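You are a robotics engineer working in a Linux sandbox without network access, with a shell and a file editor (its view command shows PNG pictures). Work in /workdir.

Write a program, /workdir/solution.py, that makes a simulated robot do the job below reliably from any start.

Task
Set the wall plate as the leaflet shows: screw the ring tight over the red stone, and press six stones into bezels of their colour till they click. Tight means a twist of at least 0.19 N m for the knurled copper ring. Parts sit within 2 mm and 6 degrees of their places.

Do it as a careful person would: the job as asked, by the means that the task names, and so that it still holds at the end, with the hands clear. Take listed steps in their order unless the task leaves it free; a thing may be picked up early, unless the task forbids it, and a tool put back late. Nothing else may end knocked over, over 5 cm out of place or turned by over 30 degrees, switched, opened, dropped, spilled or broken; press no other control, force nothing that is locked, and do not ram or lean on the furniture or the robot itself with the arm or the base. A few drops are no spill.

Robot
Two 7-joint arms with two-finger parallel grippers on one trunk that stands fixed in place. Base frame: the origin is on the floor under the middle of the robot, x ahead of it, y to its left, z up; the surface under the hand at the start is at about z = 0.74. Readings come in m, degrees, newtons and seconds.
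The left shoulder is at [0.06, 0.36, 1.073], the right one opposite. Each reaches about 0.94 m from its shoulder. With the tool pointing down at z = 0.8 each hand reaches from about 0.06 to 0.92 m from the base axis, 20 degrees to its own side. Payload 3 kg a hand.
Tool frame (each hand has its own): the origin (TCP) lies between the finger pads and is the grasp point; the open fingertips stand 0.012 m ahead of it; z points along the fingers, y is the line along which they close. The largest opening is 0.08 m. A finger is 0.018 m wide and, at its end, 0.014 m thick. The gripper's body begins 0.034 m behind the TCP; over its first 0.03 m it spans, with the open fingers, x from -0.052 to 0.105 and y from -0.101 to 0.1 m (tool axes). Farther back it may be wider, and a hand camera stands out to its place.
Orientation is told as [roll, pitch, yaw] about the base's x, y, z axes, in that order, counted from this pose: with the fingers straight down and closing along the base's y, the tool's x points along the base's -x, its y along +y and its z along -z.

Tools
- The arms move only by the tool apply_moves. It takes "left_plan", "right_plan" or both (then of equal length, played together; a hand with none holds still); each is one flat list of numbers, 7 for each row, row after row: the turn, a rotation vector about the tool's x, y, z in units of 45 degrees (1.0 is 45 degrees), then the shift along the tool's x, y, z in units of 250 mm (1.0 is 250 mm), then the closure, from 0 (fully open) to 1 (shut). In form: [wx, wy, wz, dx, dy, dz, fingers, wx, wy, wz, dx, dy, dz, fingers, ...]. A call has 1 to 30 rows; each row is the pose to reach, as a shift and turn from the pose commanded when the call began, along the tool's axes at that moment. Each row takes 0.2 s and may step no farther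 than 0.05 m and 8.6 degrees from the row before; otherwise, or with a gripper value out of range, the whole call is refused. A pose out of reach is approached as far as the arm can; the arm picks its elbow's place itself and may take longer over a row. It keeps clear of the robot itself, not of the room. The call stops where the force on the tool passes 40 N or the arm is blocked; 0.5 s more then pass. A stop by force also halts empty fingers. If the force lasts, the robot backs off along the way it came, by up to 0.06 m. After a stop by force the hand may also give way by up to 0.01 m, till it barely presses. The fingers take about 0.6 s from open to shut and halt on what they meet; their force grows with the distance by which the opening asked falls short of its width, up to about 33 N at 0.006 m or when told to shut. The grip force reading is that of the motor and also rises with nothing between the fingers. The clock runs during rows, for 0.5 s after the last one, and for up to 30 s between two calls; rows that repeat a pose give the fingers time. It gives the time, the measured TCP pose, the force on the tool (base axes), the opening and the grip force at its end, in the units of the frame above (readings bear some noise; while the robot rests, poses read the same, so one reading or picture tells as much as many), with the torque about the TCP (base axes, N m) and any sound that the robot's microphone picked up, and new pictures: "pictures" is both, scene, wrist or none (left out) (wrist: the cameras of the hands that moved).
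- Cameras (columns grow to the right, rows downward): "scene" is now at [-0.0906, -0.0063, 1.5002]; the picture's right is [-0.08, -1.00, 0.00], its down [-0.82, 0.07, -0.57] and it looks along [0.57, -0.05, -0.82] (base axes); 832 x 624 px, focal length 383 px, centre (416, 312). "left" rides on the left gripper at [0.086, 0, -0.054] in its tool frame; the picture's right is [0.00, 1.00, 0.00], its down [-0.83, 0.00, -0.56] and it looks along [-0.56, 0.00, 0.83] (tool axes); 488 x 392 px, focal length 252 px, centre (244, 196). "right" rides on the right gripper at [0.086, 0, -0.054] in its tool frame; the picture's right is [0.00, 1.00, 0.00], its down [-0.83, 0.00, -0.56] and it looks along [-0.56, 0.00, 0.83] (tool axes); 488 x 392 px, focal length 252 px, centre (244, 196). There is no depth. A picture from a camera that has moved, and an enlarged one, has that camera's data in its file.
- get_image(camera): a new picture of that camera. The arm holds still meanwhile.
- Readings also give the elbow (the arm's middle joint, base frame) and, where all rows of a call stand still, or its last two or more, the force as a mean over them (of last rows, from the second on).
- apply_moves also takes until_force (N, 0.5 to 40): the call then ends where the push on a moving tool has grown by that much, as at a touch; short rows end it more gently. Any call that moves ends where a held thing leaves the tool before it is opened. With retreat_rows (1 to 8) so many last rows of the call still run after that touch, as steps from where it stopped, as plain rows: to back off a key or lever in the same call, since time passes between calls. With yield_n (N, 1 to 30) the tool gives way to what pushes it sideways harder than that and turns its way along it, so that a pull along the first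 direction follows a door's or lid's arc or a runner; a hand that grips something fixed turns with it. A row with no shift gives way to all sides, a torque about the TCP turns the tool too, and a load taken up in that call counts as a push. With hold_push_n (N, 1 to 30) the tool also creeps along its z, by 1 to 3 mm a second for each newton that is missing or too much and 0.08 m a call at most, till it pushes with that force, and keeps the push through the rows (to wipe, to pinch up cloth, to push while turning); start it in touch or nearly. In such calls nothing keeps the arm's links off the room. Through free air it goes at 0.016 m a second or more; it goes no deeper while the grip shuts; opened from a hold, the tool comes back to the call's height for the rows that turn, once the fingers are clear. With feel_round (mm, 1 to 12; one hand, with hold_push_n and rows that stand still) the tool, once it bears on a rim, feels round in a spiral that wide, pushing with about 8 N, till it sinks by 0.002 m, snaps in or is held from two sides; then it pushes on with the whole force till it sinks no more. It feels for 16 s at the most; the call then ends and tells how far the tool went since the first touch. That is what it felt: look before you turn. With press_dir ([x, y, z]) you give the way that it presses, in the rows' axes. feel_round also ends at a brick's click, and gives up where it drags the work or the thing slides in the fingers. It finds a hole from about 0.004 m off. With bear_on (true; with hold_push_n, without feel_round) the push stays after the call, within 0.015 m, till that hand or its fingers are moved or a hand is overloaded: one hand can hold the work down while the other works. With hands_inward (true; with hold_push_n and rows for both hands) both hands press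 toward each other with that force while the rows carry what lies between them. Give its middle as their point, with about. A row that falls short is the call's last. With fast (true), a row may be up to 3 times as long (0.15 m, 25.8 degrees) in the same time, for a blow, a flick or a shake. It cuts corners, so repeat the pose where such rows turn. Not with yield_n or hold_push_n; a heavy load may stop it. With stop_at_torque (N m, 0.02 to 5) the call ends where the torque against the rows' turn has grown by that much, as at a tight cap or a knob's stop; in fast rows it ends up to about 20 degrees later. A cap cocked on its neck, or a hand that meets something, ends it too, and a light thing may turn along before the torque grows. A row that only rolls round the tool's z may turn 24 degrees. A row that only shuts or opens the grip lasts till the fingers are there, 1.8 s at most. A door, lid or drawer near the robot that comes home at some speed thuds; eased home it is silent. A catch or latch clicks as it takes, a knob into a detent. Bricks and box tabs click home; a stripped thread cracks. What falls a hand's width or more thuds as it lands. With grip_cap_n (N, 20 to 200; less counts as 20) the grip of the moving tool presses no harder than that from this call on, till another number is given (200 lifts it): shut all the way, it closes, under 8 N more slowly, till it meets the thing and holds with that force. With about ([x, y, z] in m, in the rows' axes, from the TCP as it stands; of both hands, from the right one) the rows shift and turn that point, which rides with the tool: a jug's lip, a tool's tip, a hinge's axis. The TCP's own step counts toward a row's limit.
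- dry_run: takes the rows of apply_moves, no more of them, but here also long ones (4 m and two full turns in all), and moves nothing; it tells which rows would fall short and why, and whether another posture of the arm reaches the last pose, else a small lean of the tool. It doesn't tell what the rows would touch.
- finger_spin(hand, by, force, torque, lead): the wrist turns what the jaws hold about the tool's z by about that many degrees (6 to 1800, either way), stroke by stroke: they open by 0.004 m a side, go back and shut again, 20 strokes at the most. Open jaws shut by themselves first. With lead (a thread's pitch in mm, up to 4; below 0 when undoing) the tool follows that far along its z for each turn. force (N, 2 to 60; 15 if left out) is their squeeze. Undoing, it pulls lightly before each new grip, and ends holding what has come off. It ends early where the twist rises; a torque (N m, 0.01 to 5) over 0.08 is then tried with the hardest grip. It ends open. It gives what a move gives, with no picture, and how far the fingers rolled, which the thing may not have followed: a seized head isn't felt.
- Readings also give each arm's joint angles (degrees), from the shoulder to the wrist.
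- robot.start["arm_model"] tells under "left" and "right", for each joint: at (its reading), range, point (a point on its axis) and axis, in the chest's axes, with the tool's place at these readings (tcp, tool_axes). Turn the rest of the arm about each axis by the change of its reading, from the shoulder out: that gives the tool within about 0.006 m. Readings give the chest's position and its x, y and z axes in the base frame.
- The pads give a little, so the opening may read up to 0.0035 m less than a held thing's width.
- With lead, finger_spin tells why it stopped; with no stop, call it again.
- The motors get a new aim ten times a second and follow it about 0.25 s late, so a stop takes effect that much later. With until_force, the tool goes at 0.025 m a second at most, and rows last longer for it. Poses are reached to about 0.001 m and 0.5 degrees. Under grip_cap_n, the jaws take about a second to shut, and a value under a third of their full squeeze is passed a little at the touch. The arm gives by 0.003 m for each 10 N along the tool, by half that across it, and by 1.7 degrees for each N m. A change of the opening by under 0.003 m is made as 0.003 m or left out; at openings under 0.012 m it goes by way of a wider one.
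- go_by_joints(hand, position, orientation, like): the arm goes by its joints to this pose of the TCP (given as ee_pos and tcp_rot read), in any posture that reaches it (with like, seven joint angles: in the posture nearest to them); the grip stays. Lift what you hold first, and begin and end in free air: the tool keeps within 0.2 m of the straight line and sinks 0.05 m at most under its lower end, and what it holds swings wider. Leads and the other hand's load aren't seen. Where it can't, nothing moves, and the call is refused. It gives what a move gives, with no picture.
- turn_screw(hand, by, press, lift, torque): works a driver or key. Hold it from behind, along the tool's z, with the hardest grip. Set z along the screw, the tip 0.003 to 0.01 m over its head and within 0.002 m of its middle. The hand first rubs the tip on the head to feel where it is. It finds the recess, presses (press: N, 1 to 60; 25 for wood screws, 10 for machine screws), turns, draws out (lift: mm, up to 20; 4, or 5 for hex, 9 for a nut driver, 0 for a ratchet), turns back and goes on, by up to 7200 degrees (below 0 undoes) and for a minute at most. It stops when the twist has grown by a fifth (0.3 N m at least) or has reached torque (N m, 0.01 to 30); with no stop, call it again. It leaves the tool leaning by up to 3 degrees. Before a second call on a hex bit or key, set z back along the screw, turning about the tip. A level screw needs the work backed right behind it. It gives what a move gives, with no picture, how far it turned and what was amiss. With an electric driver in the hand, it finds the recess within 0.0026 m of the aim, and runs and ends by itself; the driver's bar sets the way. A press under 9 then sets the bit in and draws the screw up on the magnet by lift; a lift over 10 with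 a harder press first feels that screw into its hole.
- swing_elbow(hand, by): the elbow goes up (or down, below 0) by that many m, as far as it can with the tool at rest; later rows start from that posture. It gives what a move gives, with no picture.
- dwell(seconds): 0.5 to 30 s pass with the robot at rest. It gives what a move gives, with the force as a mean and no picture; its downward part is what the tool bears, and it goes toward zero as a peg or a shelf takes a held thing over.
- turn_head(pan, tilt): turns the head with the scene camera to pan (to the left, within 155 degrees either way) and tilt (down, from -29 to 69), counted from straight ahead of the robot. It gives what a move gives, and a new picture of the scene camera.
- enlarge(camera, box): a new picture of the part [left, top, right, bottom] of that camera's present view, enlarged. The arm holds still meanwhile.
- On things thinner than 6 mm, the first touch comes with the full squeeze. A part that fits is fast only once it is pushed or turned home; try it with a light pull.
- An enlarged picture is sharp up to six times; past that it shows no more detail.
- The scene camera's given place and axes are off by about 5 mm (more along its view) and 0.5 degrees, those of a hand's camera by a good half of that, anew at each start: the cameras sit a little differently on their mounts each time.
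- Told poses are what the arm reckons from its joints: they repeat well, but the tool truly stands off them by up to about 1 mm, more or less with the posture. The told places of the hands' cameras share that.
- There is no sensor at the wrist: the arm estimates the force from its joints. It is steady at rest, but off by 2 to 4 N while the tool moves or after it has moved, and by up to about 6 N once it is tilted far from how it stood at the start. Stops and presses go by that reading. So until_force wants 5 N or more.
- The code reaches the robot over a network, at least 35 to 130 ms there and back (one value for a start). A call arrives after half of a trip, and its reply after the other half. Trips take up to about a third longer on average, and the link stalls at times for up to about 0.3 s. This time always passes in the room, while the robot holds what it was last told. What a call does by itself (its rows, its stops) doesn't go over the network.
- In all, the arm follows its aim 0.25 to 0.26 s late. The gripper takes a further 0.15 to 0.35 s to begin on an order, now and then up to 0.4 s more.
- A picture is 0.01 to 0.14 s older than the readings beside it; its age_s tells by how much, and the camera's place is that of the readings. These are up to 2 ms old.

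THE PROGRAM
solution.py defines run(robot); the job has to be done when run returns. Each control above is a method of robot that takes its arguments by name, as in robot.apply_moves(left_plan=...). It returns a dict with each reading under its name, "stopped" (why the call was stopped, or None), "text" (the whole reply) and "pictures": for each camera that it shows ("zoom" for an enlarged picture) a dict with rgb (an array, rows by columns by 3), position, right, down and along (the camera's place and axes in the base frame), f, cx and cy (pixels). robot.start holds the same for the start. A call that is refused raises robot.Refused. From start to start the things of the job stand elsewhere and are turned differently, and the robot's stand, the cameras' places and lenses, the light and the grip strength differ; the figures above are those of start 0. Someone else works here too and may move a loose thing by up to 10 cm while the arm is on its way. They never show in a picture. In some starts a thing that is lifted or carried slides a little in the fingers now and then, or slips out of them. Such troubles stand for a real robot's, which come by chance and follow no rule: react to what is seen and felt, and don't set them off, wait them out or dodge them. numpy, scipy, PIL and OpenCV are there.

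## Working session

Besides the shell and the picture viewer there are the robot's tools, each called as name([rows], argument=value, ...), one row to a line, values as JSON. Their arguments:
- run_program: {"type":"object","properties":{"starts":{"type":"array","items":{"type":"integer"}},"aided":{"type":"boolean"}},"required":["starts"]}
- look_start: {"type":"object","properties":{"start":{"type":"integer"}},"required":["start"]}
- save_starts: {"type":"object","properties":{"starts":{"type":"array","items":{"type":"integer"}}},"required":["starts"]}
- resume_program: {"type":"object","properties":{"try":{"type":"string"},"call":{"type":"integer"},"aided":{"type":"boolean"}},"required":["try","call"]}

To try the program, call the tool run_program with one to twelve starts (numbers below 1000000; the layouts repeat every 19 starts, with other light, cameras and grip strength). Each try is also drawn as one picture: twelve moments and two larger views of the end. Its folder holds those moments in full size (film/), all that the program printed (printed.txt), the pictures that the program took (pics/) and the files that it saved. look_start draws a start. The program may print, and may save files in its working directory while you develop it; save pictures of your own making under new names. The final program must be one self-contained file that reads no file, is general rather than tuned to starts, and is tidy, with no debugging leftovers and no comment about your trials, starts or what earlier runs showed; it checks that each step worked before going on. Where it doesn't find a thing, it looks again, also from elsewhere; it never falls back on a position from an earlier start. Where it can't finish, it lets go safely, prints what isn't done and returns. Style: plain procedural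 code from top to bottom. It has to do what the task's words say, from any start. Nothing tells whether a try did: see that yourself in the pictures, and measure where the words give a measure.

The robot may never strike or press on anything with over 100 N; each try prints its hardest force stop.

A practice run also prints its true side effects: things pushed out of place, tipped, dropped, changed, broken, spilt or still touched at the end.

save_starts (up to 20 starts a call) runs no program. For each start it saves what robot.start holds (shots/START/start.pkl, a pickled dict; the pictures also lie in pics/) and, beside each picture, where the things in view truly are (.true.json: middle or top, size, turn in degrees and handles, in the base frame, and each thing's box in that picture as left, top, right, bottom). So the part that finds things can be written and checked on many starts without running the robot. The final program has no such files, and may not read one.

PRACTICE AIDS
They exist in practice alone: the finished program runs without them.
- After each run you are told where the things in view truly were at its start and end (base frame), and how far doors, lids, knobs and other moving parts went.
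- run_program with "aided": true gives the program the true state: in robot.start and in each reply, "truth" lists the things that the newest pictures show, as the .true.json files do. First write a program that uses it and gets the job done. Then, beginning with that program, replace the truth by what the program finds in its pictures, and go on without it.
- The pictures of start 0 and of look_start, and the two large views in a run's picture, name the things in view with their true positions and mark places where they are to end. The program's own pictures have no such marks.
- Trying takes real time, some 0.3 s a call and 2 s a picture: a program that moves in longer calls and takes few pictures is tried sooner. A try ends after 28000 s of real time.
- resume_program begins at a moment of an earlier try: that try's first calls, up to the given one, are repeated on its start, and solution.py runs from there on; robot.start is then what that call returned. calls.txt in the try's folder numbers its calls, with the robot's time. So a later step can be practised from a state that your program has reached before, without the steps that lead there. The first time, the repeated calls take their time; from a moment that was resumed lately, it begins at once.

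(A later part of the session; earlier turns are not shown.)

```bash
cd /workdir; cat dev/c_do.py; cat dev/d_log.py; cat dev/off.py
```

```text
# ---------------------------------------------------------------- picking up

def use(hand):
    """Makes that hand the working one, with the other parked and its own camera calibrated."""
    if hand != now.hand:
        park()
        now.hand = hand
    if not now.mounts[hand].any():
        travel(above(now.plate, 0.24) - [0.05, 0, 0], down())
        calibrate()
    if not now.table_felt:
        feel_table()
        now.table_felt = True


def best_hand(place):
    reach = np.linalg.norm(place[:2] - SHOULDER["right"])
    return "right" if 0.225 < reach < 0.76 else "left"


def search(kind):
    """Takes the hand out of the way and surveys the table anew."""
    park()
    survey()
    if not now.places[kind]:
        raise Again(f"no loose {kind} part is to be seen")


def sight(kind):
    """Brings the camera over a loose part of that kind; returns the view and the part's foot."""
    for _ in range(4):
        if not now.places[kind]:
            search(kind)
        place = now.places[kind].pop(0)
        use(best_hand(place))
        arm().opening = PARTS[kind]["width"] + 0.02
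        travel(above(place, LOOK_HEIGHT) + [0.02, 0, 0], down())
        view = look()
        found = sorted(loose_blobs(view, kind), key=lambda b: np.linalg.norm(b.place - place))
        if not found:
            continue
        blob = found[0]
        now.places[kind] = [blob.place] + [p for p in now.places[kind] if np.linalg.norm(p - blob.place) > 0.02]
        if np.linalg.norm((blob.place - place)[:2]) < 0.02:
            rough = hull_fit(view, kind, blob)
            close = look_closer(view, circle(blob.place, radius_of(kind) + 0.012))
            foot, share = measure_upright(close, kind, rough)
            log("sight", kind, np.round(foot, 4), "rough", np.round((rough - foot[:2]) * 1e3, 2), round(share, 2), truth_of(kind, foot))  #DEV
            return view, foot
    raise Again(f"the {kind} part was not found")


def grip_yaw(view, kind, foot):
    """The turn of the hand at which the open fingers have the most room."""
    busy = (~table_mask(view)).astype(np.uint8)
    own = cv2.convexHull(project(view, foot + body(kind) * 1.15).astype(np.int32))
    busy = cv2.fillConvexPoly(busy, own, 0).astype(np.float32)
    inner = radius_of(kind) + 0.003
    room = np.array([[x, side * y, z] for x in np.linspace(-0.013, 0.013, 7) for side in (-1, 1)
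                     for y in np.linspace(inner, inner + 0.026, 9) for z in (0.006, 0.014)])

    def cost(yaw):
        points = foot + room @ Rotation.from_euler("z", yaw, degrees=True).as_matrix().T
        on_plate = np.linalg.norm(points[:, :2] - now.plate[:2], axis=1) < PLATE_RADIUS
        return sample(busy, project(view, points)).mean() + on_plate.mean() + abs(yaw) / 1200

    return min(range(-90, 91, 10), key=cost)


def holding(kind):
    return abs(reading("opening") - PARTS[kind]["width"] + 0.0015) < 0.003


def pick(kind):
    """Picks up a loose part; returns its foot in the tool's frame."""
    view, foot = sight(kind)
    yaw = grip_yaw(view, kind, foot)
    arm().opening = 2 * radius_of(kind) + 0.012
    travel(above(foot, 0.048), down(yaw))
    view = look()
    found = [b for b in loose_blobs(view, kind) if np.linalg.norm((b.place - foot)[:2]) < 0.01]
    if not found:
        raise Again(f"the {kind} part has moved")
    again = hull_fit(view, kind, found[0])
    log("hover", yaw, np.round((again - foot[:2]) * 1e3, 2))  #DEV
    if np.linalg.norm(again - foot[:2]) > 0.002:
        raise Again(f"the {kind} part has moved")
    if go(above(foot, TIP + PARTS[kind]["hold"]), step=0.005, until_force=8):
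        raise Again("the fingers met something")
    fingers(0.0)
    if not holding(kind):
        raise Again(f"the {kind} part was missed")
    now.held = kind
    now.places[kind].pop(0)
    view = look()
    offset = view.tool_axes.T @ (foot - view.tool) * [1, 0, 1]
    log("gripped", np.round(offset * 1e3, 2), reading("opening"), reading("grip_force"))  #DEV
    in_hand(view, kind, offset)
    return offset


def in_hand(view, kind, offset):
    foot = view.tool + view.tool_axes @ offset
    close = look_closer(view, foot + (body(kind) - [0, 0, 0.01]) * 1.5 + [0, 0, 0.01])

    def pose(v):
        return (close.tool + close.tool_axes @ (offset + [v[0], v[1], 0]), close.tool_axes @ FINGERS_DOWN)

    values, share = fit_outline([close], kind, pose, [0, 0], (0.003, 0.0015, 0.0008))
    log("in hand", np.round(values * 1e3, 2), round(share, 2), truth_of(kind, foot), "opening", reading("opening"))  #DEV
    return offset + [values[0], 0, 0], share


# ---------------------------------------------------------------- setting the parts

def seat_of(target):
    return above(now.plate, PLATE_FLOOR) if target is None else bezel_place(now.plate, target)


def place_yaw(target):
    """The turn nearest to straight at which the fingers stand clear of the ring."""
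    radial = now.plate[2] + 60 * target
    return min((y for y in range(-60, 61, 5) if abs(np.cos(np.radians(y + 90 - radial))) < 0.6), key=abs)


def check_held(kind):
    if not holding(kind):
        now.held = None
        now.places[kind].insert(0, told_pose(now.hand)[0])
        raise Again(f"the {kind} part slipped out")


def carry(kind, place, axes):
    stopped = go(place, axes, step=0.025)
    check_held(kind)
    if stopped:
        raise Again("the hand was stopped")


def bring_over(kind, target, yaw, offset):
    """Carries the part over its seat and measures the seat from there."""
    carry(kind, above(arm().place, CARRY_HEIGHT), arm().axes)
    for _ in range(4):
        aim = seat_of(target)
        carry(kind, above(aim - down(yaw) @ offset, CARRY_HEIGHT), down(yaw))
        view = look()
        if measure_plate(view, target) and np.linalg.norm(seat_of(target) - aim) < 0.01:
            return view
    raise Again("the plate was not found")


def lower_into(kind, target, yaw, offset, rim, rest):
    """Lowers the part till it bears; returns the height of its foot over the table."""
    axes = down(yaw)
    aim = above(seat_of(target), rim + 0.004) - axes @ offset
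    carry(kind, aim, axes)
    view = look()
    miss = (seat_of(target) - view.tool - view.tool_axes @ offset) * [1, 1, 0]
    if np.linalg.norm(miss) > 0.0004:
        aim = aim + 0.8 * miss
    go(aim - (rim + 0.007 - rest) * UP, step=0.0015, until_force=6)
    check_held(kind)
    height = reading("ee_pos")[2] - offset[2] - now.table
    log("lowered", np.round(miss * 1e3, 2), "foot", round(height * 1e3, 1))  #DEV
    return height


def let_go(kind):
    """Opens the fingers a little and draws the hand straight up, whatever push was left."""
    fingers(PARTS[kind]["width"] + 0.007)
    now.held = None
    play([(np.zeros(3), [0, 0, -0.04])] * 2)
    view = look()
    arm().place, arm().axes = view.tool, view.tool_axes
    return view


def set_red():
    offset = pick("red")
    view = bring_over("red", None, 0, offset)
    in_hand(view, "red", offset)
    height = lower_into("red", None, 0, offset, SOCKET_RIM, PLATE_FLOOR)
    if height > PLATE_FLOOR + 0.002:
        raise Stuck("the red stone did not go in")
    let_go("red")


def twist(degrees, step, about, **options):
    """Turns the ring clockwise under a push; returns how far it went and whether it was stopped."""
    before = yaw_of(told_pose(now.hand)[1])
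    count = int(np.ceil(degrees / step))
    rows = [([0, 0, degrees * k / count], np.zeros(3)) for k in range(1, count + 1)]
    stopped = play(rows, about=[float(about), 0.0, 0.0], **options)
    return (before - yaw_of(told_pose(now.hand)[1]) + 90) % 360 - 90, stopped


def set_ring():
    offset = pick("ring")
    view = bring_over("ring", None, 80, offset)
    in_hand(view, "ring", offset)
    height = lower_into("ring", None, 80, offset, SOCKET_RIM + 0.006, RING_START)
    if height > RING_START + 0.002:
        raise Stuck("the ring did not go on")
    total, about = 0.0, offset[0]
    for _ in range(14):
        left = 160.0
        while left > 1:
            slow = total > 700
            turned, stopped = twist(min(left, 120 if slow else 160), 4 if slow else 8, about, hold_push_n=8,
                                    stop_at_torque=0.27)
            total, left = total + turned, left - turned
            if stopped:
                twists = [reading("ft_torque")[2]]
                for _ in range(10):
                    turned, _ = twist(3, 3, about, hold_push_n=12)
                    total, left = total + turned, left - turned
                    twists.append(reading("ft_torque")[2])
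                    log("tighten", round(total), twists, reading("ee_pos")[2])  #DEV
                    if len(twists) >= 3 and np.mean(twists[-3:]) > 0.32:
                        let_go("ring")
                        log("tight", truth_of("ring", above(now.plate, 0)), truth_of("engraved", above(now.plate, 0)))  #DEV
                        return
                    if len(twists) >= 4 and np.mean(twists[-3:]) < 0.12:
                        break
        let_go("ring")
        travel(above(now.plate, CARRY_HEIGHT), down(80))
        if not measure_plate(look()):
            raise Stuck("the plate was lost")
        sunk = min(total / 1100, 1) * (RING_START - PLATE_FLOOR)
        go(above(now.plate, RING_START - sunk + 0.018 + TIP))
        go(above(now.plate, RING_START - sunk + 0.0066 + TIP), step=0.005, until_force=8)
        fingers(0.0)
        log("stroke", round(total), reading("opening"), truth_of("ring", above(now.plate, 0)), truth_of("engraved", above(now.plate, 0)))  #DEV
        about = 0.0
    raise Stuck("the ring did not get tight")


def set_stone(target):
    kind = BEZEL_COLOURS[target]
    offset = pick(kind)
    yaw = place_yaw(target)
    view = bring_over(kind, target, yaw, offset)
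    in_hand(view, kind, offset)
    now.sounds = ""
    height = lower_into(kind, target, yaw, offset, BEZEL_RIM, PLATE_FLOOR)
    if height > BEZEL_RIM - 0.002:
        play([(np.zeros(3), np.zeros(3))] * 3, hold_push_n=24, feel_round=4)
    if "snap" not in now.sounds:
        play([(np.zeros(3), np.zeros(3))] * 5, hold_push_n=24)
    log("pressed", now.sounds, round((reading("ee_pos")[2] - offset[2] - now.table) * 1e3, 1))  #DEV
    let_go(kind)
    if "snap" not in now.sounds:
        raise Stuck("no click")
    now.filled.add(target)


# ---------------------------------------------------------------- the job

def persist(step, *arguments):
    for _ in range(6):
        try:
            return step(*arguments)
        except Again as trouble:
            print(f"Trying again: {trouble}.")
            log("AGAIN", trouble)  #DEV
            if now.held:
                raise Stuck(str(trouble))
            fingers(max(reading("opening") + 0.008, 0.03))
            rise(LOOK_HEIGHT)
    raise Stuck("it failed again and again")


def begin(robot):
    now.robot, now.reply, now.sounds = robot, robot.start, ""
    now.table, now.table_felt = NOMINAL_TABLE, False
    now.plate, now.places, now.filled, now.held = None, {}, set(), None
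    now.gains = {camera: np.ones(3) for camera in ("scene", "left", "right")}
    now.mounts = {camera: np.zeros(6) for camera in ("scene", "left", "right")}
    now.arms = {}
    for hand in SIDE:
        view = make_view(robot.start["pictures"][hand], hand)
        now.arms[hand] = SimpleNamespace(place=view.tool, axes=view.tool_axes, opening=FULL_OPENING)


def run(robot):
    begin(robot)
    for now.hand in ("left", "right"):
        park()
    try:
        survey()
        persist(set_red)
        persist(set_ring)
        for target in (0, 3, 1, 4, 2, 5):
            persist(set_stone, target)
        print("Done.")
    except Stuck as trouble:
        print(f"Not done: {trouble}.")
    park()


DEV = SimpleNamespace(file=None, truth=[], n=0)
def log(*a):
    if DEV.file is None: DEV.file = open("log.txt", "w")
    DEV.file.write(f"[{DEV.n}] " + " ".join(map(str, a)) + "\n"); DEV.file.flush()
def log_reply(n, options):
    r = now.reply; h = now.hand; DEV.n += 1
    more = {k: v for k, v in r.items() if not k.startswith(("left_", "right_", "left ", "right ", "chest", "head", "clock", "text", "pictures", "truth", "stopped"))}
    log(f"  . t={r['clock']} {h[0]} n={n} p={r[h+'_ee_pos']} r={r[h+'_tcp_rot']} F={r[h+'_wrist_force']} Tz={r[h+'_ft_torque'][2]} o={r[h+'_opening']} g={r[h+'_grip_force']}", options or "", more or "", r["stopped"] or "")
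def log_picture(r):
    DEV.n += 1
    if r.get("truth"): DEV.truth = r["truth"]
def truth_of(kind, place):
    ts = [t for t in DEV.truth if kind + " " in t["name"] + " " and "leaflet" not in t["name"]]
    if not ts: return ""
    t = min(ts, key=lambda t: np.linalg.norm(np.array(t["centre"]) - place))
    return f"TRUE {t['centre']} d={np.round((np.array(t['centre']) - place) * 1e3, 1).tolist()} yaw {t.get('yaw')} tilt {t.get('tilt')}"
import sys,json,pickle,glob; sys.path.insert(0,'/workdir')
import numpy as np, cv2, solution as s
from PIL import Image
np.set_printoptions(precision=4,suppress=True,linewidth=170)
s.log=lambda *a: print(*a)
def reset():
    n=s.now; n.table=0.74; n.plate=None; n.filled=set(); n.places={}; n.hand='right'; n.held=None
    n.gains={c:np.ones(3) for c in('scene','left','right')}; n.mounts={c:np.zeros(6) for c in n.gains}
def load(f):
    c={k:(np.array(v) if isinstance(v,list) else v) for k,v in json.load(open(f[:-4]+'.json')).items()}; c['rgb']=np.array(Image.open(f).convert('RGB')); return c
reset()
```

```bash
cd /workdir; cut -c1-260 runs/011_start1/log.txt | head -60; echo ======; cut -c1-260 runs/011_start2/log.txt | head -80
```

```text
[1]   . t=1.8 l n=6 p=[0.4795, 0.1623, 1.0468] r=[0.0, -0.1, 0.1] F=[1.8, -0.1, 1.3] Tz=-0.03 o=0.0799 g=0.1   
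[2]   . t=4.5 l n=11 p=[0.3205, 0.5599, 1.0495] r=[-0.1, 0.0, 0.0] F=[-0.5, 0.2, -1.2] Tz=0.07 o=0.0799 g=0.0   
[3]   . t=5.8 r n=4 p=[0.4797, -0.3394, 1.05] r=[0.0, -0.1, 0.1] F=[0.2, 0.2, -0.2] Tz=0.13 o=0.0799 g=0.1   
[4]   . t=8.0 r n=8 p=[0.319, -0.5595, 1.0501] r=[0.1, 0.0, 0.1] F=[0.1, 0.9, -1.0] Tz=0.07 o=0.0799 g=0.1   
[6] survey [ 5.57300e-01 -8.06000e-02  9.24383e+01] {'red': [[0.426, -0.083, 0.751]], 'ring': [[0.383, -0.178, 0.745]], 'teal': [[0.4, 0.111, 0.749], [0.487, 0.114, 0.749]], 'blue': [[0.405, -0.037, 0.749], [0.558, 0.04, 0.749]], 'green': [[0.424, 0.039, 0.749
[7]   . t=12.4 r n=13 p=[0.5079, -0.0802, 1.05] r=[-0.1, 0.0, 0.1] F=[-0.5, -0.1, -0.2] Tz=0.01 o=0.0799 g=0.0   
[8]   . t=13.6 r n=3 p=[0.5074, -0.0808, 0.9799] r=[0.0, 0.0, 0.1] F=[-0.2, 0.8, 0.2] Tz=0.13 o=0.0799 g=0.2   
[9]   . t=14.9 r n=4 p=[0.5823, -0.0811, 0.8698] r=[0.0, 0.1, 0.1] F=[-0.3, 0.0, -0.3] Tz=0.07 o=0.0799 g=0.1   
[12]   . t=17.5 r n=9 p=[0.5636, -0.0947, 0.8502] r=[-0.1, -0.1, -65.0] F=[-0.5, 0.1, -0.2] Tz=0.09 o=0.0799 g=0.0   
[14]   . t=21.6 r n=17 p=[0.565, -0.061, 0.8498] r=[-0.2, 0.2, 65.1] F=[-0.1, -0.2, -0.3] Tz=0.13 o=0.0799 g=0.0   
[16]   . t=24.0 r n=9 p=[0.5773, -0.0768, 0.8198] r=[0.0, 0.0, -0.3] F=[0.1, 0.7, 0.3] Tz=0.18 o=0.0799 g=0.1   
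[17] calibrate [10.32 -8.42 -6.02] [-2.4  -3.9   0.14] [ 5.53600e-01 -7.89000e-02  9.14013e+01] [5, 6, 6, 3] [ 0.62 28.93 94.49]
[17] AGAIN the plate moved while it was measured
======
[1]   . t=1.0 l n=2 p=[0.4798, 0.1621, 1.0093] r=[0.0, -0.1, 0.0] F=[-0.8, -1.0, -1.2] Tz=-0.03 o=0.08 g=0.0   
[2]   . t=3.8 l n=11 p=[0.3193, 0.5607, 1.0496] r=[-0.1, -0.1, 0.0] F=[-0.8, -1.9, -1.5] Tz=0.14 o=0.08 g=0.1   
[3]   . t=5.4 r n=5 p=[0.48, -0.2597, 1.0819] r=[0.0, -0.1, 0.0] F=[-0.1, 1.2, -0.6] Tz=0.06 o=0.08 g=0.0   
[4]   . t=7.8 r n=9 p=[0.3197, -0.5593, 1.0497] r=[0.0, -0.1, 0.1] F=[1.0, 1.3, -0.6] Tz=0.06 o=0.08 g=0.1   
[6] survey [ 4.534000e-01  6.700000e-03 -2.715662e+02] {'red': [[0.361, 0.163, 0.751]], 'ring': [[0.324, -0.091, 0.745]], 'teal': [[0.283, 0.144, 0.749], [0.29, 0.042, 0.749]], 'blue': [[0.376, -0.116, 0.749], [0.542, -0.168, 0.749]], 'green': [[0.334, 0.09, 0
[7]   . t=12.6 r n=14 p=[0.4033, 0.0072, 1.0499] r=[-0.1, 0.0, 0.1] F=[0.7, -0.1, -0.7] Tz=0.03 o=0.08 g=0.1   
[8]   . t=13.8 r n=3 p=[0.4038, 0.0073, 0.9803] r=[0.0, 0.0, 0.1] F=[0.7, 0.9, -0.3] Tz=0.06 o=0.08 g=0.0   
[9]   . t=15.2 r n=4 p=[0.4792, 0.0064, 0.8688] r=[0.0, 0.1, 0.1] F=[0.5, 0.1, 1.2] Tz=0.0 o=0.08 g=0.2   
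[12]   . t=17.9 r n=9 p=[0.4522, -0.0185, 0.8497] r=[0.0, -0.1, -65.0] F=[1.4, 1.3, 0.6] Tz=-0.08 o=0.08 g=0.0   
[14]   . t=22.1 r n=17 p=[0.4536, 0.0202, 0.8497] r=[-0.1, 0.0, 65.0] F=[-0.2, -0.4, 0.0] Tz=0.11 o=0.08 g=0.1   
[16]   . t=24.7 r n=9 p=[0.4717, -0.0019, 0.8199] r=[0.1, -0.1, -0.3] F=[0.0, 0.5, 0.3] Tz=0.24 o=0.08 g=0.2   
[17] calibrate [-0.15  1.05  4.59] [-0.13  0.67 -0.95] [ 4.462000e-01  4.000000e-04 -2.709249e+02] [6, 6, 6, 5] [0.1  0.54 1.1 ]
[18]   . t=26.4 r n=2 p=[0.4474, 0.0008, 0.8] r=[0.1, -0.2, 0.0] F=[1.1, -0.2, -0.1] Tz=0.07 o=0.0 g=23.0   
[19] plate [ 4.465000e-01  9.000000e-04 -2.709687e+02] moved [ 0.29  0.47 -0.04] [0, 1, 2, 3] 0.19
[20]   . t=27.5 r n=2 p=[0.4474, 0.0005, 0.7759] r=[0.0, -0.1, 0.0] F=[0.9, 1.9, 1.5] Tz=0.12 o=0.0 g=23.4   
[21]   . t=29.5 r n=12 p=[0.4481, 0.0011, 0.7685] r=[0.0, -0.1, 0.0] F=[1.8, 0.5, 1.7] Tz=0.06 o=0.0 g=23.2 {'until_force': 5}  stopped in row 7 (right hand): the force on the tool changed by as much as was asked; the commanded pose now lies on the row's line,
[23]   . t=30.8 r n=3 p=[0.4472, 0.0008, 0.7994] r=[0.0, -0.1, 0.0] F=[1.0, 0.7, -1.0] Tz=-0.07 o=0.0 g=22.9   
[23] table 0.7400119897380152
[24]   . t=32.0 r n=3 p=[0.447, 0.0011, 0.8396] r=[0.0, -0.1, 0.0] F=[1.1, 1.8, -1.2] Tz=0.08 o=0.0429 g=0.1   
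[25]   . t=33.6 r n=5 p=[0.3815, 0.1636, 0.8393] r=[-0.1, 0.0, 0.0] F=[0.3, 0.8, 0.7] Tz=0.01 o=0.0429 g=0.1   
[27] sight red [0.3544 0.1588 0.74  ] rough [0.4 0.1] 0.86 TRUE [0.355, 0.159, 0.752] d=[0.6, 0.2, 12.0] yaw 134.0 tilt 0
[28]   . t=35.0 r n=3 p=[0.3554, 0.1593, 0.7877] r=[0.0, -0.1, 0.0] F=[2.0, 0.0, 0.7] Tz=-0.04 o=0.0401 g=0.1   
[29] hover 0 [-0.27  0.97]
[30]   . t=37.0 r n=7 p=[0.3557, 0.1591, 0.7625] r=[0.0, -0.1, 0.0] F=[1.1, 0.9, 0.5] Tz=0.05 o=0.0401 g=0.1 {'until_force': 8}  
[31]   . t=38.4 r n=2 p=[0.3557, 0.1592, 0.7624] r=[0.0, 0.0, 0.0] F=[1.1, 0.9, 0.5] Tz=0.05 o=0.0219 g=31.7   
[32] gripped [ 0.61 -0.   22.53] 0.0219 31.7
[33] in hand [-0.48  0.35] 0.79 TRUE [0.355, 0.159, 0.752] d=[0.6, -0.1, 12.0] yaw 134.0 tilt 0 opening 0.0219
[34]   . t=39.9 r n=3 p=[0.3559, 0.1591, 0.7996] r=[0.0, 0.0, 0.0] F=[0.7, -0.1, -1.9] Tz=-0.09 o=0.0219 g=31.6   
[35]   . t=42.3 r n=9 p=[0.4478, 0.0012, 0.7998] r=[0.0, -0.1, 0.0] F=[0.1, 0.9, -0.1] Tz=0.03 o=0.0219 g=31.6   
[36] plate [ 4.465000e-01  8.000000e-04 -2.709455e+02] moved [-0.02 -0.11  0.02] [0, 1, 2, 3] 0.19
[37] in hand [-0.53  0.41] 0.65 TRUE [0.447, 0.001, 0.789] d=[0.2, 0.2, 11.7] yaw 134.0 tilt 0 opening 0.0219
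[38]   . t=43.5 r n=2 p=[0.4477, 0.0013, 0.7824] r=[0.0, -0.1, 0.0] F=[0.8, -0.3, 0.2] Tz=0.05 o=0.0219 g=32.5   
[40]   . t=45.4 r n=12 p=[0.4479, 0.0012, 0.7774] r=[0.0, 0.0, 0.0] F=[0.4, 0.7, -0.4] Tz=-0.02 o=0.0219 g=32.1 {'until_force': 6}  stopped in row 6 (right hand): the force on the tool changed by as much as was asked; the commanded pose now lies on the row's l
[40] lowered [-0.2 -0.2 -0. ] foot 14.9
[41]   . t=47.2 r n=6 p=[0.4475, 0.0011, 0.8998] r=[0.0, -0.1, 0.0] F=[0.8, 1.0, -1.3] Tz=-0.09 o=0.0219 g=32.2   
[42]   . t=48.4 r n=3 p=[0.4476, 0.0012, 0.9794] r=[0.0, -0.1, 0.0] F=[1.5, 0.6, 0.3] Tz=-0.07 o=0.0219 g=32.0   
[43]   . t=51.8 r n=14 p=[0.3204, -0.5593, 1.0493] r=[-0.1, -0.1, 0.0] F=[-0.3, 1.5, 0.0] Tz=0.07 o=0.0217 g=32.2   
```

```bash
cd /workdir; head -130 runs/011_start7/log.txt | cut -c1-250; du -sh runs/*; nproc; free -g
```

```text
[1]   . t=1.2 l n=3 p=[0.4805, 0.2314, 0.9961] r=[0.0, -0.1, 0.1] F=[1.2, -0.7, 1.8] Tz=-0.08 o=0.08 g=0.0   
[2]   . t=3.7 l n=10 p=[0.32, 0.5596, 1.05] r=[-0.1, 0.0, 0.0] F=[-0.1, -0.9, 0.2] Tz=0.0 o=0.08 g=0.1   
[3]   . t=4.9 r n=3 p=[0.4798, -0.2389, 1.0688] r=[0.0, -0.1, 0.0] F=[0.3, -0.1, 1.3] Tz=-0.2 o=0.08 g=0.0   
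[4]   . t=7.4 r n=9 p=[0.3196, -0.5608, 1.0496] r=[0.0, 0.0, 0.0] F=[0.3, -0.1, -0.9] Tz=0.06 o=0.08 g=0.0   
[6] survey [  0.4374  -0.1213 104.4355] {'red': [[0.304, -0.168, 0.751]], 'ring': [[0.366, 0.062, 0.745]], 'teal': [[0.388, 0.007, 0.749], [0.237, -0.264, 0.749]], 'blue': [[0.284, -0.122, 0.749], [0.427, 0.044, 0.749]], 'green': [[0.302, -0.292, 0.7
[7]   . t=11.7 r n=11 p=[0.3867, -0.1216, 1.0499] r=[-0.1, 0.0, 0.0] F=[0.1, 0.1, -0.2] Tz=0.15 o=0.08 g=0.0   
[8]   . t=12.8 r n=3 p=[0.3871, -0.1218, 0.9804] r=[0.0, 0.0, 0.0] F=[0.5, 0.5, -0.4] Tz=0.15 o=0.08 g=0.1   
[9]   . t=14.2 r n=4 p=[0.4622, -0.1221, 0.8696] r=[0.0, 0.0, 0.1] F=[-0.9, -0.9, -0.1] Tz=0.18 o=0.08 g=0.0   
[12]   . t=16.8 r n=9 p=[0.4538, -0.1396, 0.8498] r=[0.1, -0.1, -65.0] F=[-0.7, 0.4, 0.0] Tz=0.19 o=0.08 g=0.0   
[14]   . t=20.9 r n=17 p=[0.4524, -0.1038, 0.8498] r=[-0.1, 0.2, 65.0] F=[-1.9, -0.8, -1.2] Tz=0.19 o=0.08 g=0.1   
[16]   . t=23.4 r n=9 p=[0.47, -0.1206, 0.8197] r=[-0.1, 0.0, -0.2] F=[-1.4, -0.7, -0.5] Tz=0.12 o=0.08 g=0.1   
[17] calibrate [-0.51 -0.67  0.62] [ 0.06  0.39 -0.18] [  0.4444  -0.1204 105.441 ] [4, 5, 6, 4] [0.08 0.23 0.38]
[18]   . t=24.5 r n=2 p=[0.4439, -0.1207, 0.7996] r=[-0.1, -0.1, -0.1] F=[-1.2, -1.9, 0.3] Tz=0.23 o=0.0 g=22.8   
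[19] plate [  0.4444  -0.1207 105.4539] moved [ 0.04 -0.23  0.01] [0, 1, 2] 0.21
[20]   . t=25.6 r n=2 p=[0.4444, -0.1211, 0.7762] r=[-0.1, -0.1, -0.2] F=[-0.2, 0.8, 0.2] Tz=0.19 o=0.0 g=23.4   
[21]   . t=27.6 r n=12 p=[0.444, -0.1216, 0.7687] r=[-0.1, -0.1, -0.1] F=[-0.5, 1.3, -0.7] Tz=0.17 o=0.0 g=22.7 {'until_force': 5}  stopped in row 7 (right hand): the force on the tool changed by as much as was asked; the commanded pose now lies on t
[23]   . t=28.8 r n=3 p=[0.4443, -0.1211, 0.7999] r=[-0.1, -0.1, -0.1] F=[0.0, -0.9, -0.8] Tz=-0.16 o=0.0 g=23.9   
[23] table 0.740186267941692
[24]   . t=30.0 r n=3 p=[0.4444, -0.1215, 0.8402] r=[0.1, -0.1, -0.1] F=[0.0, 0.3, 0.1] Tz=0.04 o=0.0431 g=0.2   
[25]   . t=31.3 r n=4 p=[0.324, -0.1694, 0.8395] r=[0.1, -0.1, -0.1] F=[1.0, -0.9, 1.7] Tz=-0.1 o=0.0431 g=0.1   
[27] sight red [ 0.3117 -0.1691  0.7402] rough [0.49 0.02] 0.88 TRUE [0.311, -0.169, 0.752] d=[-0.7, 0.1, 11.8] yaw -179.0 tilt 0
[28]   . t=32.6 r n=3 p=[0.3117, -0.1694, 0.7879] r=[0.1, 0.0, -0.1] F=[-0.8, -0.9, 1.6] Tz=0.17 o=0.0401 g=0.0   
[29] hover 0 [-0.57 -0.1 ]
[30]   . t=34.6 r n=7 p=[0.3118, -0.17, 0.7627] r=[0.1, 0.0, -0.1] F=[0.3, -0.6, 0.1] Tz=0.1 o=0.0401 g=0.0 {'until_force': 8}  
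[31]   . t=36.0 r n=2 p=[0.3117, -0.17, 0.7627] r=[0.1, 0.0, -0.1] F=[0.5, -0.5, 0.2] Tz=0.09 o=0.0218 g=29.5   
[32] gripped [ 0.31  0.   22.67] 0.0218 29.5
[33] in hand [-0.82 -0.6 ] 0.76 TRUE [0.311, -0.17, 0.752] d=[-0.7, -0.5, 11.8] yaw -179.0 tilt 0 opening 0.0218
[34]   . t=37.3 r n=3 p=[0.3112, -0.1699, 0.7998] r=[0.1, 0.0, -0.1] F=[-0.1, -1.2, 0.0] Tz=0.0 o=0.0218 g=30.1   
[35]   . t=39.2 r n=7 p=[0.4449, -0.1216, 0.7999] r=[0.1, -0.1, -0.1] F=[-1.6, 0.1, 1.0] Tz=0.17 o=0.0218 g=30.2   
[36] plate [  0.4445  -0.1206 105.4149] moved [ 0.09  0.06 -0.04] [0, 1, 2] 0.2
[37] in hand [-0.79 -0.51] 0.75 TRUE [0.444, -0.121, 0.789] d=[-0.9, 0.1, 11.7] yaw -179.0 tilt 0 opening 0.0218
[38]   . t=40.4 r n=2 p=[0.445, -0.1214, 0.783] r=[0.1, -0.1, -0.1] F=[-0.7, 0.7, 0.4] Tz=0.02 o=0.0218 g=30.0   
[40]   . t=43.4 r n=12 p=[0.4445, -0.121, 0.7696] r=[0.1, -0.1, -0.1] F=[0.0, -0.8, 0.8] Tz=0.05 o=0.0218 g=30.1 {'until_force': 6}  stopped in row 12 (right hand): the force on the tool changed by as much as was asked; the commanded pose now lies on
[40] lowered [-0.27  0.22 -0.  ] foot 6.7
[41]   . t=44.7 r n=2 p=[0.4444, -0.121, 0.7696] r=[0.1, -0.1, -0.1] F=[0.1, -0.7, 0.3] Tz=0.04 o=0.0298 g=0.1   
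[42]   . t=45.7 r n=2 p=[0.4446, -0.1213, 0.8101] r=[0.1, -0.1, -0.1] F=[-0.8, -0.1, -0.8] Tz=0.01 o=0.0298 g=0.1   
[44]   . t=46.9 r n=3 p=[0.4444, -0.1211, 0.8395] r=[0.1, -0.1, -0.2] F=[0.2, 1.0, 0.0] Tz=0.07 o=0.0618 g=0.0   
[45]   . t=48.6 r n=6 p=[0.3855, 0.0616, 0.8391] r=[0.0, -0.1, -0.1] F=[-1.4, 0.0, 0.5] Tz=0.13 o=0.0618 g=0.1   
[47] sight ring [0.3703 0.0618 0.7402] rough [0.57 0.11] 0.74 TRUE [0.37, 0.061, 0.746] d=[-0.3, -0.8, 5.8] yaw -115.0 tilt 0
[48]   . t=50.0 r n=3 p=[0.37, 0.0619, 0.7878] r=[0.0, 0.1, -9.8] F=[0.5, 0.2, 1.1] Tz=0.19 o=0.0538 g=0.0   
[49] hover -10 [-0.06 -0.1 ]
[50]   . t=52.0 r n=7 p=[0.3694, 0.0619, 0.7584] r=[0.0, 0.1, -9.7] F=[0.1, 0.7, 1.6] Tz=0.16 o=0.0538 g=0.2 {'until_force': 8}  
[51]   . t=53.8 r n=2 p=[0.3694, 0.0619, 0.7583] r=[-0.1, 0.1, -9.7] F=[0.3, 0.9, 1.6] Tz=0.14 o=0.0406 g=30.2   
[52] gripped [-0.66 -0.   17.94] 0.0406 30.2
[53] in hand [ 0.26 -0.54] 0.71 TRUE [0.37, 0.062, 0.746] d=[-0.3, -0.0, 5.8] yaw -115.0 tilt 0 opening 0.0406
[54]   . t=55.1 r n=3 p=[0.3698, 0.0614, 0.7999] r=[-0.1, 0.1, -9.7] F=[-0.1, -0.8, 0.0] Tz=-0.16 o=0.0406 g=30.3   
[55]   . t=58.0 r n=12 p=[0.4443, -0.1217, 0.7995] r=[0.0, 0.0, 79.7] F=[0.0, 0.7, -0.6] Tz=0.06 o=0.0406 g=29.8   
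[56] plate [  0.4444  -0.1204 105.378 ] moved [-0.06  0.22 -0.04] [1, 2, 3, 4] 0.29
[57] in hand [ 0.35 -0.5 ] 0.72 TRUE [0.444, -0.121, 0.787] d=[-0.4, -0.6, 5.4] yaw -26.0 tilt 0 opening 0.0406
[58]   . t=59.2 r n=2 p=[0.4441, -0.1215, 0.7839] r=[0.0, 0.0, 80.1] F=[-0.3, 0.2, -0.1] Tz=0.16 o=0.0406 g=30.1   
[60]   . t=62.3 r n=14 p=[0.4437, -0.1213, 0.7688] r=[0.0, 0.0, 80.1] F=[-0.4, -0.3, 0.4] Tz=0.15 o=0.0406 g=29.7 {'until_force': 6}  stopped in row 12 (right hand): the force on the tool changed by as much as was asked; the commanded pose now lies o
[60] lowered [-0.13 -0.22 -0.  ] foot 10.7
[61]   . t=67.2 r n=20 p=[0.4441, -0.1204, 0.7684] r=[0.1, -0.3, -80.1] F=[-2.8, -4.9, 7.4] Tz=0.22 o=0.0406 g=30.0 {'about': [-0.0006561443676621432, 0.0, 0.0], 'hold_push_n': 8, 'stop_at_torque': 0.27}  
[62]   . t=69.0 r n=2 p=[0.4441, -0.1204, 0.7684] r=[0.2, -0.3, -80.0] F=[-0.4, -1.2, 1.3] Tz=0.21 o=0.0486 g=0.1   
[63]   . t=70.0 r n=2 p=[0.444, -0.1202, 0.8057] r=[0.0, 0.2, -79.9] F=[0.7, -1.5, 0.7] Tz=-0.07 o=0.0486 g=0.1   
[65]   . t=74.8 r n=21 p=[0.4442, -0.1201, 0.8004] r=[-0.2, 0.3, 80.0] F=[-1.0, -0.5, 0.2] Tz=0.05 o=0.0486 g=0.0   
[66] plate [  0.4444  -0.1205 105.3794] moved [-0.06 -0.08  0.  ] [1, 2, 3, 4] 0.25
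[67]   . t=75.9 r n=2 p=[0.4441, -0.1205, 0.7812] r=[-0.2, 0.3, 79.9] F=[0.1, -0.3, 2.6] Tz=0.05 o=0.0486 g=0.0   
[68]   . t=77.2 r n=4 p=[0.4441, -0.1207, 0.7693] r=[-0.2, 0.3, 80.0] F=[-0.5, 0.3, 1.3] Tz=0.15 o=0.0486 g=0.2 {'until_force': 8}  
[69]   . t=78.9 r n=2 p=[0.444, -0.1208, 0.7693] r=[-0.2, 0.3, 80.0] F=[-0.6, 0.5, 1.3] Tz=0.15 o=0.041 g=29.3   
[69] stroke 160 0.041 TRUE [0.444, -0.121, 0.756] d=[-0.4, -0.5, 15.8] yaw 175.0 tilt 0 TRUE [0.444, -0.121, 0.748] d=[-0.4, -0.5, 7.8] yaw -75.0 tilt 0
[70]   . t=84.2 r n=20 p=[0.444, -0.1211, 0.769] r=[0.0, 0.0, -79.8] F=[-1.5, -2.5, 9.2] Tz=0.25 o=0.041 g=29.9 {'about': [0.0, 0.0, 0.0], 'hold_push_n': 8, 'stop_at_torque': 0.27}  
[71]   . t=85.8 r n=2 p=[0.444, -0.1211, 0.769] r=[0.0, 0.0, -79.8] F=[0.2, -0.4, 0.9] Tz=0.23 o=0.0491 g=0.1   
[72]   . t=86.8 r n=2 p=[0.444, -0.1211, 0.8069] r=[0.0, 0.0, -79.8] F=[1.0, -1.4, -0.9] Tz=0.01 o=0.0491 g=0.0   
[74]   . t=91.6 r n=21 p=[0.4446, -0.121, 0.7999] r=[-0.2, 0.2, 80.0] F=[-0.3, -0.9, 0.8] Tz=0.29 o=0.0491 g=0.0   
[75] plate [  0.4442  -0.1202 105.3764] moved [-0.15  0.31 -0.  ] [1, 2, 3, 4] 0.26
[76]   . t=92.7 r n=2 p=[0.4439, -0.1211, 0.7795] r=[-0.2, 0.2, 79.9] F=[0.7, -0.4, -1.2] Tz=0.17 o=0.0491 g=0.1   
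[77]   . t=94.0 r n=4 p=[0.444, -0.1203, 0.7681] r=[-0.2, 0.2, 79.9] F=[0.2, -0.2, 0.1] Tz=0.26 o=0.0491 g=0.1 {'until_force': 8}  
[78]   . t=95.9 r n=2 p=[0.444, -0.1203, 0.7682] r=[-0.2, 0.2, 79.9] F=[0.3, -0.2, 0.2] Tz=0.25 o=0.0413 g=29.3   
[78] stroke 320 0.0413 TRUE [0.444, -0.121, 0.756] d=[-0.2, -0.8, 15.8] yaw 16.0 tilt 0 TRUE [0.444, -0.121, 0.748] d=[-0.2, -0.8, 7.8] yaw -75.0 tilt 0
[79]   . t=100.8 r n=20 p=[0.4443, -0.1213, 0.7679] r=[-0.1, -0.2, -80.3] F=[-3.4, -4.7, 7.2] Tz=0.15 o=0.0413 g=30.0 {'about': [0.0, 0.0, 0.0], 'hold_push_n': 8, 'stop_at_torque': 0.27}  
[80]   . t=102.4 r n=2 p=[0.4443, -0.1213, 0.7679] r=[-0.1, -0.2, -80.2] F=[-1.2, -0.7, 1.3] Tz=0.12 o=0.0493 g=0.0   
[81]   . t=103.4 r n=2 p=[0.4441, -0.1202, 0.8058] r=[-0.1, -0.2, -80.2] F=[-0.6, -0.3, 1.3] Tz=0.04 o=0.0493 g=0.1   
[83]   . t=108.2 r n=21 p=[0.4439, -0.1213, 0.7998] r=[-0.3, -0.3, 80.0] F=[0.2, -0.4, 0.0] Tz=0.06 o=0.0493 g=0.0   
[84] plate [  0.4446  -0.1201 105.3944] moved [0.34 0.03 0.02] [1, 2, 3, 4] 0.23
[85]   . t=109.2 r n=2 p=[0.4441, -0.1207, 0.7786] r=[-0.1, -0.1, 80.1] F=[0.3, -0.1, 1.9] Tz=0.3 o=0.0493 g=0.1   
[86]   . t=110.6 r n=4 p=[0.4445, -0.1211, 0.7677] r=[-0.1, -0.2, 80.0] F=[-0.5, -0.3, 1.5] Tz=0.2 o=0.0493 g=0.0 {'until_force': 8}  
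[87]   . t=112.5 r n=2 p=[0.4443, -0.121, 0.7676] r=[-0.1, -0.1, 80.1] F=[-0.8, -0.2, 2.0] Tz=0.26 o=0.041 g=30.1   
[87] stroke 480 0.041 TRUE [0.444, -0.121, 0.755] d=[-0.6, -0.9, 14.8] yaw -144.0 tilt 0 TRUE [0.444, -0.121, 0.748] d=[-0.6, -0.9, 7.8] yaw -75.0 tilt 0
[88]   . t=117.0 r n=20 p=[0.4444, -0.1205, 0.7672] r=[0.1, 0.0, -79.8] F=[-2.7, -3.3, 7.7] Tz=0.11 o=0.041 g=30.3 {'about': [0.0, 0.0, 0.0], 'hold_push_n': 8, 'stop_at_torque': 0.27}  
[89]   . t=118.6 r n=2 p=[0.4444, -0.1205, 0.7672] r=[0.1, 0.0, -79.7] F=[-1.0, -1.2, -0.3] Tz=0.14 o=0.049 g=0.1   
[90]   . t=119.6 r n=2 p=[0.4442, -0.1217, 0.8037] r=[0.1, 0.0, -79.7] F=[0.4, -1.1, 1.1] Tz=0.13 o=0.049 g=0.0   
[92]   . t=124.4 r n=21 p=[0.4445, -0.1205, 0.8006] r=[-0.3, 0.0, 79.8] F=[-0.2, 0.6, 1.4] Tz=0.0 o=0.049 g=0.1   
[93] plate [  0.4449  -0.1205 105.3373] moved [ 0.34 -0.36 -0.06] [1, 2, 3, 4] 0.24
[94]   . t=125.4 r n=2 p=[0.4445, -0.1206, 0.7801] r=[-0.3, 0.0, 79.8] F=[1.3, -0.4, 2.4] Tz=0.36 o=0.049 g=0.1   
[95]   . t=126.8 r n=4 p=[0.4452, -0.1202, 0.7685] r=[-0.3, 0.0, 79.8] F=[0.4, -0.6, 1.2] Tz=0.33 o=0.049 g=0.0 {'until_force': 8}  
[96]   . t=128.7 r n=2 p=[0.4445, -0.1201, 0.7684] r=[0.2, 0.1, 79.8] F=[-2.6, -0.7, 1.2] Tz=0.4 o=0.0406 g=30.0   
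[96] stroke 640 0.0406 TRUE [0.444, -0.121, 0.755] d=[-0.9, -0.5, 14.8] yaw 56.0 tilt 0 TRUE [0.444, -0.121, 0.748] d=[-0.9, -0.5, 7.8] yaw -75.0 tilt 0
[97]   . t=133.2 r n=20 p=[0.4445, -0.1216, 0.7678] r=[0.2, 0.1, -80.3] F=[-6.3, -3.4, 10.6] Tz=0.26 o=0.0406 g=29.5 {'about': [0.0, 0.0, 0.0], 'hold_push_n': 8, 'stop_at_torque': 0.27}  
[98]   . t=134.8 r n=2 p=[0.4445, -0.1216, 0.7678] r=[0.2, 0.1, -80.3] F=[-0.8, 0.6, 0.9] Tz=0.24 o=0.0494 g=0.1   
[99]   . t=135.8 r n=2 p=[0.4445, -0.1203, 0.805] r=[0.2, 0.1, -80.3] F=[-0.6, -0.5, 0.3] Tz=0.09 o=0.0494 g=0.0   
[101]   . t=140.6 r n=21 p=[0.4452, -0.1217, 0.8005] r=[-0.1, 0.1, 80.0] F=[0.1, 0.1, 1.6] Tz=-0.14 o=0.0494 g=0.0   
[102] plate [  0.4445  -0.1202 105.3097] moved [-0.37  0.24 -0.03] [1, 2, 3, 4] 0.25
[103]   . t=141.6 r n=2 p=[0.4442, -0.1213, 0.7782] r=[-0.1, 0.1, 80.0] F=[-1.1, -0.2, 1.4] Tz=0.06 o=0.0494 g=0.0   
[104]   . t=143.0 r n=4 p=[0.4446, -0.1209, 0.7672] r=[-0.1, 0.1, 80.0] F=[-1.2, -0.7, 1.9] Tz=0.15 o=0.0494 g=0.1 {'until_force': 8}  
[105]   . t=144.4 r n=2 p=[0.4443, -0.1209, 0.7671] r=[0.0, 0.1, 80.0] F=[-0.4, -0.5, 1.8] Tz=0.17 o=0.0408 g=30.0   
[105] stroke 800 0.0408 TRUE [0.444, -0.121, 0.754] d=[-0.5, -0.8, 13.8] yaw -105.0 tilt 0 TRUE [0.444, -0.121, 0.748] d=[-0.5, -0.8, 7.8] yaw -75.0 tilt 0
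[106]   . t=150.9 r n=30 p=[0.4444, -0.1207, 0.7667] r=[-0.1, 0.0, -39.8] F=[-3.1, -1.0, 9.4] Tz=0.09 o=0.0408 g=30.1 {'about': [0.0, 0.0, 0.0], 'hold_push_n': 8, 'stop_at_torque': 0.27}  
[107]   . t=154.2 r n=11 p=[0.4445, -0.1209, 0.7666] r=[-0.1, 0.2, -74.4] F=[0.3, 0.8, 1.9] Tz=0.34 o=0.0407 g=29.7 {'about': [0.0, 0.0, 0.0], 'hold_push_n': 8, 'stop_at_torque': 0.27}  stopped in row 10 (right hand): the torque grew by the amount as
[108]   . t=154.9 r n=1 p=[0.4445, -0.1209, 0.7666] r=[-0.1, 0.2, -77.2] F=[-2.4, -1.4, 9.1] Tz=0.2 o=0.0407 g=30.4 {'about': [0.0, 0.0, 0.0], 'hold_push_n': 12}  
[108] tighten 957 [0.34, 0.2] 0.7666
[109]   . t=155.7 r n=1 p=[0.4445, -0.1209, 0.7666] r=[-0.2, 0.2, -80.3] F=[-5.0, -0.8, 13.2] Tz=0.16 o=0.0407 g=29.3 {'about': [0.0, 0.0, 0.0], 'hold_push_n': 12}  
[109] tighten 961 [0.34, 0.2, 0.16] 0.7666
[110]   . t=156.5 r n=1 p=[0.4445, -0.1209, 0.7666] r=[-0.2, 0.3, -83.4] F=[-2.8, 0.2, 10.2] Tz=0.35 o=0.0407 g=29.8 {'about': [0.0, 0.0, 0.0], 'hold_push_n': 12}  
[110] tighten 964 [0.34, 0.2, 0.16, 0.35] 0.7666
[111]   . t=157.2 r n=1 p=[0.4445, -0.1209, 0.7666] r=[-0.2, 0.3, -86.3] F=[-3.4, -0.1, 12.5] Tz=0.3 o=0.0407 g=29.5 {'about': [0.0, 0.0, 0.0], 'hold_push_n': 12}  
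[111] tighten 967 [0.34, 0.2, 0.16, 0.35, 0.3] 0.7666
[112]   . t=158.0 r n=1 p=[0.4445, -0.1209, 0.7666] r=[-0.2, 0.4, -89.2] F=[-3.8, -0.7, 12.3] Tz=0.16 o=0.0407 g=29.5 {'about': [0.0, 0.0, 0.0], 'hold_push_n': 12}  
[112] tighten 969 [0.34, 0.2, 0.16, 0.35, 0.3, 0.16] 0.7666
[113]   . t=158.7 r n=1 p=[0.4445, -0.1209, 0.7665] r=[-0.1, 0.1, -92.4] F=[-3.9, 0.8, 12.6] Tz=0.21 o=0.0407 g=30.0 {'about': [0.0, 0.0, 0.0], 'hold_push_n': 12}  
[113] tighten 973 [0.34, 0.2, 0.16, 0.35, 0.3, 0.16, 0.21] 0.7665
[114]   . t=159.5 r n=1 p=[0.4445, -0.1209, 0.7665] r=[-0.1, 0.2, -95.0] F=[-3.3, 0.0, 13.0] Tz=0.04 o=0.0407 g=29.8 {'about': [0.0, 0.0, 0.0], 'hold_push_n': 12}  
[114] tighten 975 [0.34, 0.2, 0.16, 0.35, 0.3, 0.16, 0.21, 0.04] 0.7665
[115]   . t=160.2 r n=1 p=[0.4445, -0.1209, 0.7665] r=[-0.2, 0.2, -98.3] F=[-1.6, -1.6, 10.1] Tz=0.17 o=0.0407 g=29.9 {'about': [0.0, 0.0, 0.0], 'hold_push_n': 12}  
[115] tighten 979 [0.34, 0.2, 0.16, 0.35, 0.3, 0.16, 0.21, 0.04, 0.17] 0.7665
[116]   . t=161.0 r n=1 p=[0.4445, -0.1209, 0.7665] r=[-0.1, 0.3, -101.3] F=[-2.1, -1.7, 12.9] Tz=0.11 o=0.0407 g=29.8 {'about': [0.0, 0.0, 0.0], 'hold_push_n': 12}  
[116] tighten 982 [0.34, 0.2, 0.16, 0.35, 0.3, 0.16, 0.21, 0.04, 0.17, 0.11] 0.7665
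[117]   . t=162.6 r n=2 p=[0.4445, -0.1209, 0.7664] r=[-0.1, 0.3, -101.4] F=[1.0, 0.6, 0.8] Tz=0.1 o=0.0487 g=0.2   
[118]   . t=163.5 r n=2 p=[0.4448, -0.1213, 0.8023] r=[-0.1, 0.3, -101.4] F=[-1.0, -0.1, 0.8] Tz=-0.1 o=0.0487 g=0.0   
[120]   . t=165.8 r n=23 p=[0.4455, -0.121, 0.803] r=[-0.1, 0.2, -138.5] F=[-0.1, -0.5, 2.1] Tz=0.15 o=0.0487 g=0.0   
[121] plate [  0.4446  -0.1202 105.3792] moved [0.05 0.06 0.07] [0, 4, 5] 0.17
[122]   . t=167.0 r n=2 p=[0.4456, -0.1214, 0.7808] r=[-0.1, 0.2, -138.5] F=[-0.2, -0.1, 0.2] Tz=0.14 o=0.0487 g=0.0   
[123]   . t=168.3 r n=4 p=[0.4453, -0.1209, 0.7695] r=[-0.1, 0.1, -138.5] F=[-0.6, 0.3, -0.2] Tz=0.31 o=0.0487 g=0.1 {'until_force': 8}  
[124]   . t=170.2 r n=2 p=[0.445, -0.1206, 0.7695] r=[-0.2, 0.1, -138.5] F=[-0.8, 0.4, -0.1] Tz=0.21 o=0.0407 g=29.6   
[124] stroke 982 0.0407 TRUE [0.444, -0.121, 0.754] d=[-0.6, -0.8, 13.8] yaw 75.0 tilt 0 TRUE [0.444, -0.121, 0.748] d=[-0.6, -0.8, 7.8] yaw -75.0 tilt 0
[125]   . t=170.9 r n=30 p=[0.445, -0.1206, 0.7695] r=[-0.2, 0.1, -139.6] F=[-1.2, 0.3, 2.8] Tz=0.19 o=0.0407 g=30.0 {'about': [0.0, 0.0, 0.0], 'hold_push_n': 8, 'stop_at_torque': 0.27}  
[126]   . t=171.7 r n=30 p=[0.445, -0.1206, 0.7695] r=[-0.2, 0.1, -139.6] F=[-1.5, 0.3, 3.0] Tz=0.19 o=0.0407 g=29.9 {'about': [0.0, 0.0, 0.0], 'hold_push_n': 8, 'stop_at_torque': 0.27}  
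[127]   . t=172.5 r n=30 p=[0.4451, -0.1206, 0.7694] r=[-0.2, 0.2, -139.5] F=[-1.5, 1.6, 2.4] Tz=0.29 o=0.0407 g=30.1 {'about': [0.0, 0.0, 0.0], 'hold_push_n': 8, 'stop_at_torque': 0.27}  
[128]   . t=173.2 r n=30 p=[0.445, -0.1206, 0.7694] r=[-0.1, 0.2, -139.5] F=[0.1, 0.3, 3.3] Tz=0.2 o=0.0407 g=29.5 {'about': [0.0, 0.0, 0.0], 'hold_push_n': 8, 'stop_at_torque': 0.27}  
[129]   . t=174.0 r n=30 p=[0.445, -0.1206, 0.7694] r=[-0.1, 0.1, -139.6] F=[-2.6, 1.2, 3.2] Tz=0.18 o=0.0407 g=30.0 {'about': [0.0, 0.0, 0.0], 'hold_push_n': 8, 'stop_at_torque': 0.27}  
34M	runs/002_start0
6.7M	runs/003_start0
15M	runs/004_start0
32M	runs/005_start0
26M	runs/006_start0
20M	runs/007_start0
41M	runs/008_start0
50M	runs/009_start0
4.9M	runs/010_start0
9.0M	runs/011_start1
11M	runs/011_start2
24M	runs/011_start7
2
               total        used        free      shared  buff/cache   available
Mem:               3           0           3           0           0           3
Swap:              0           0           0
```

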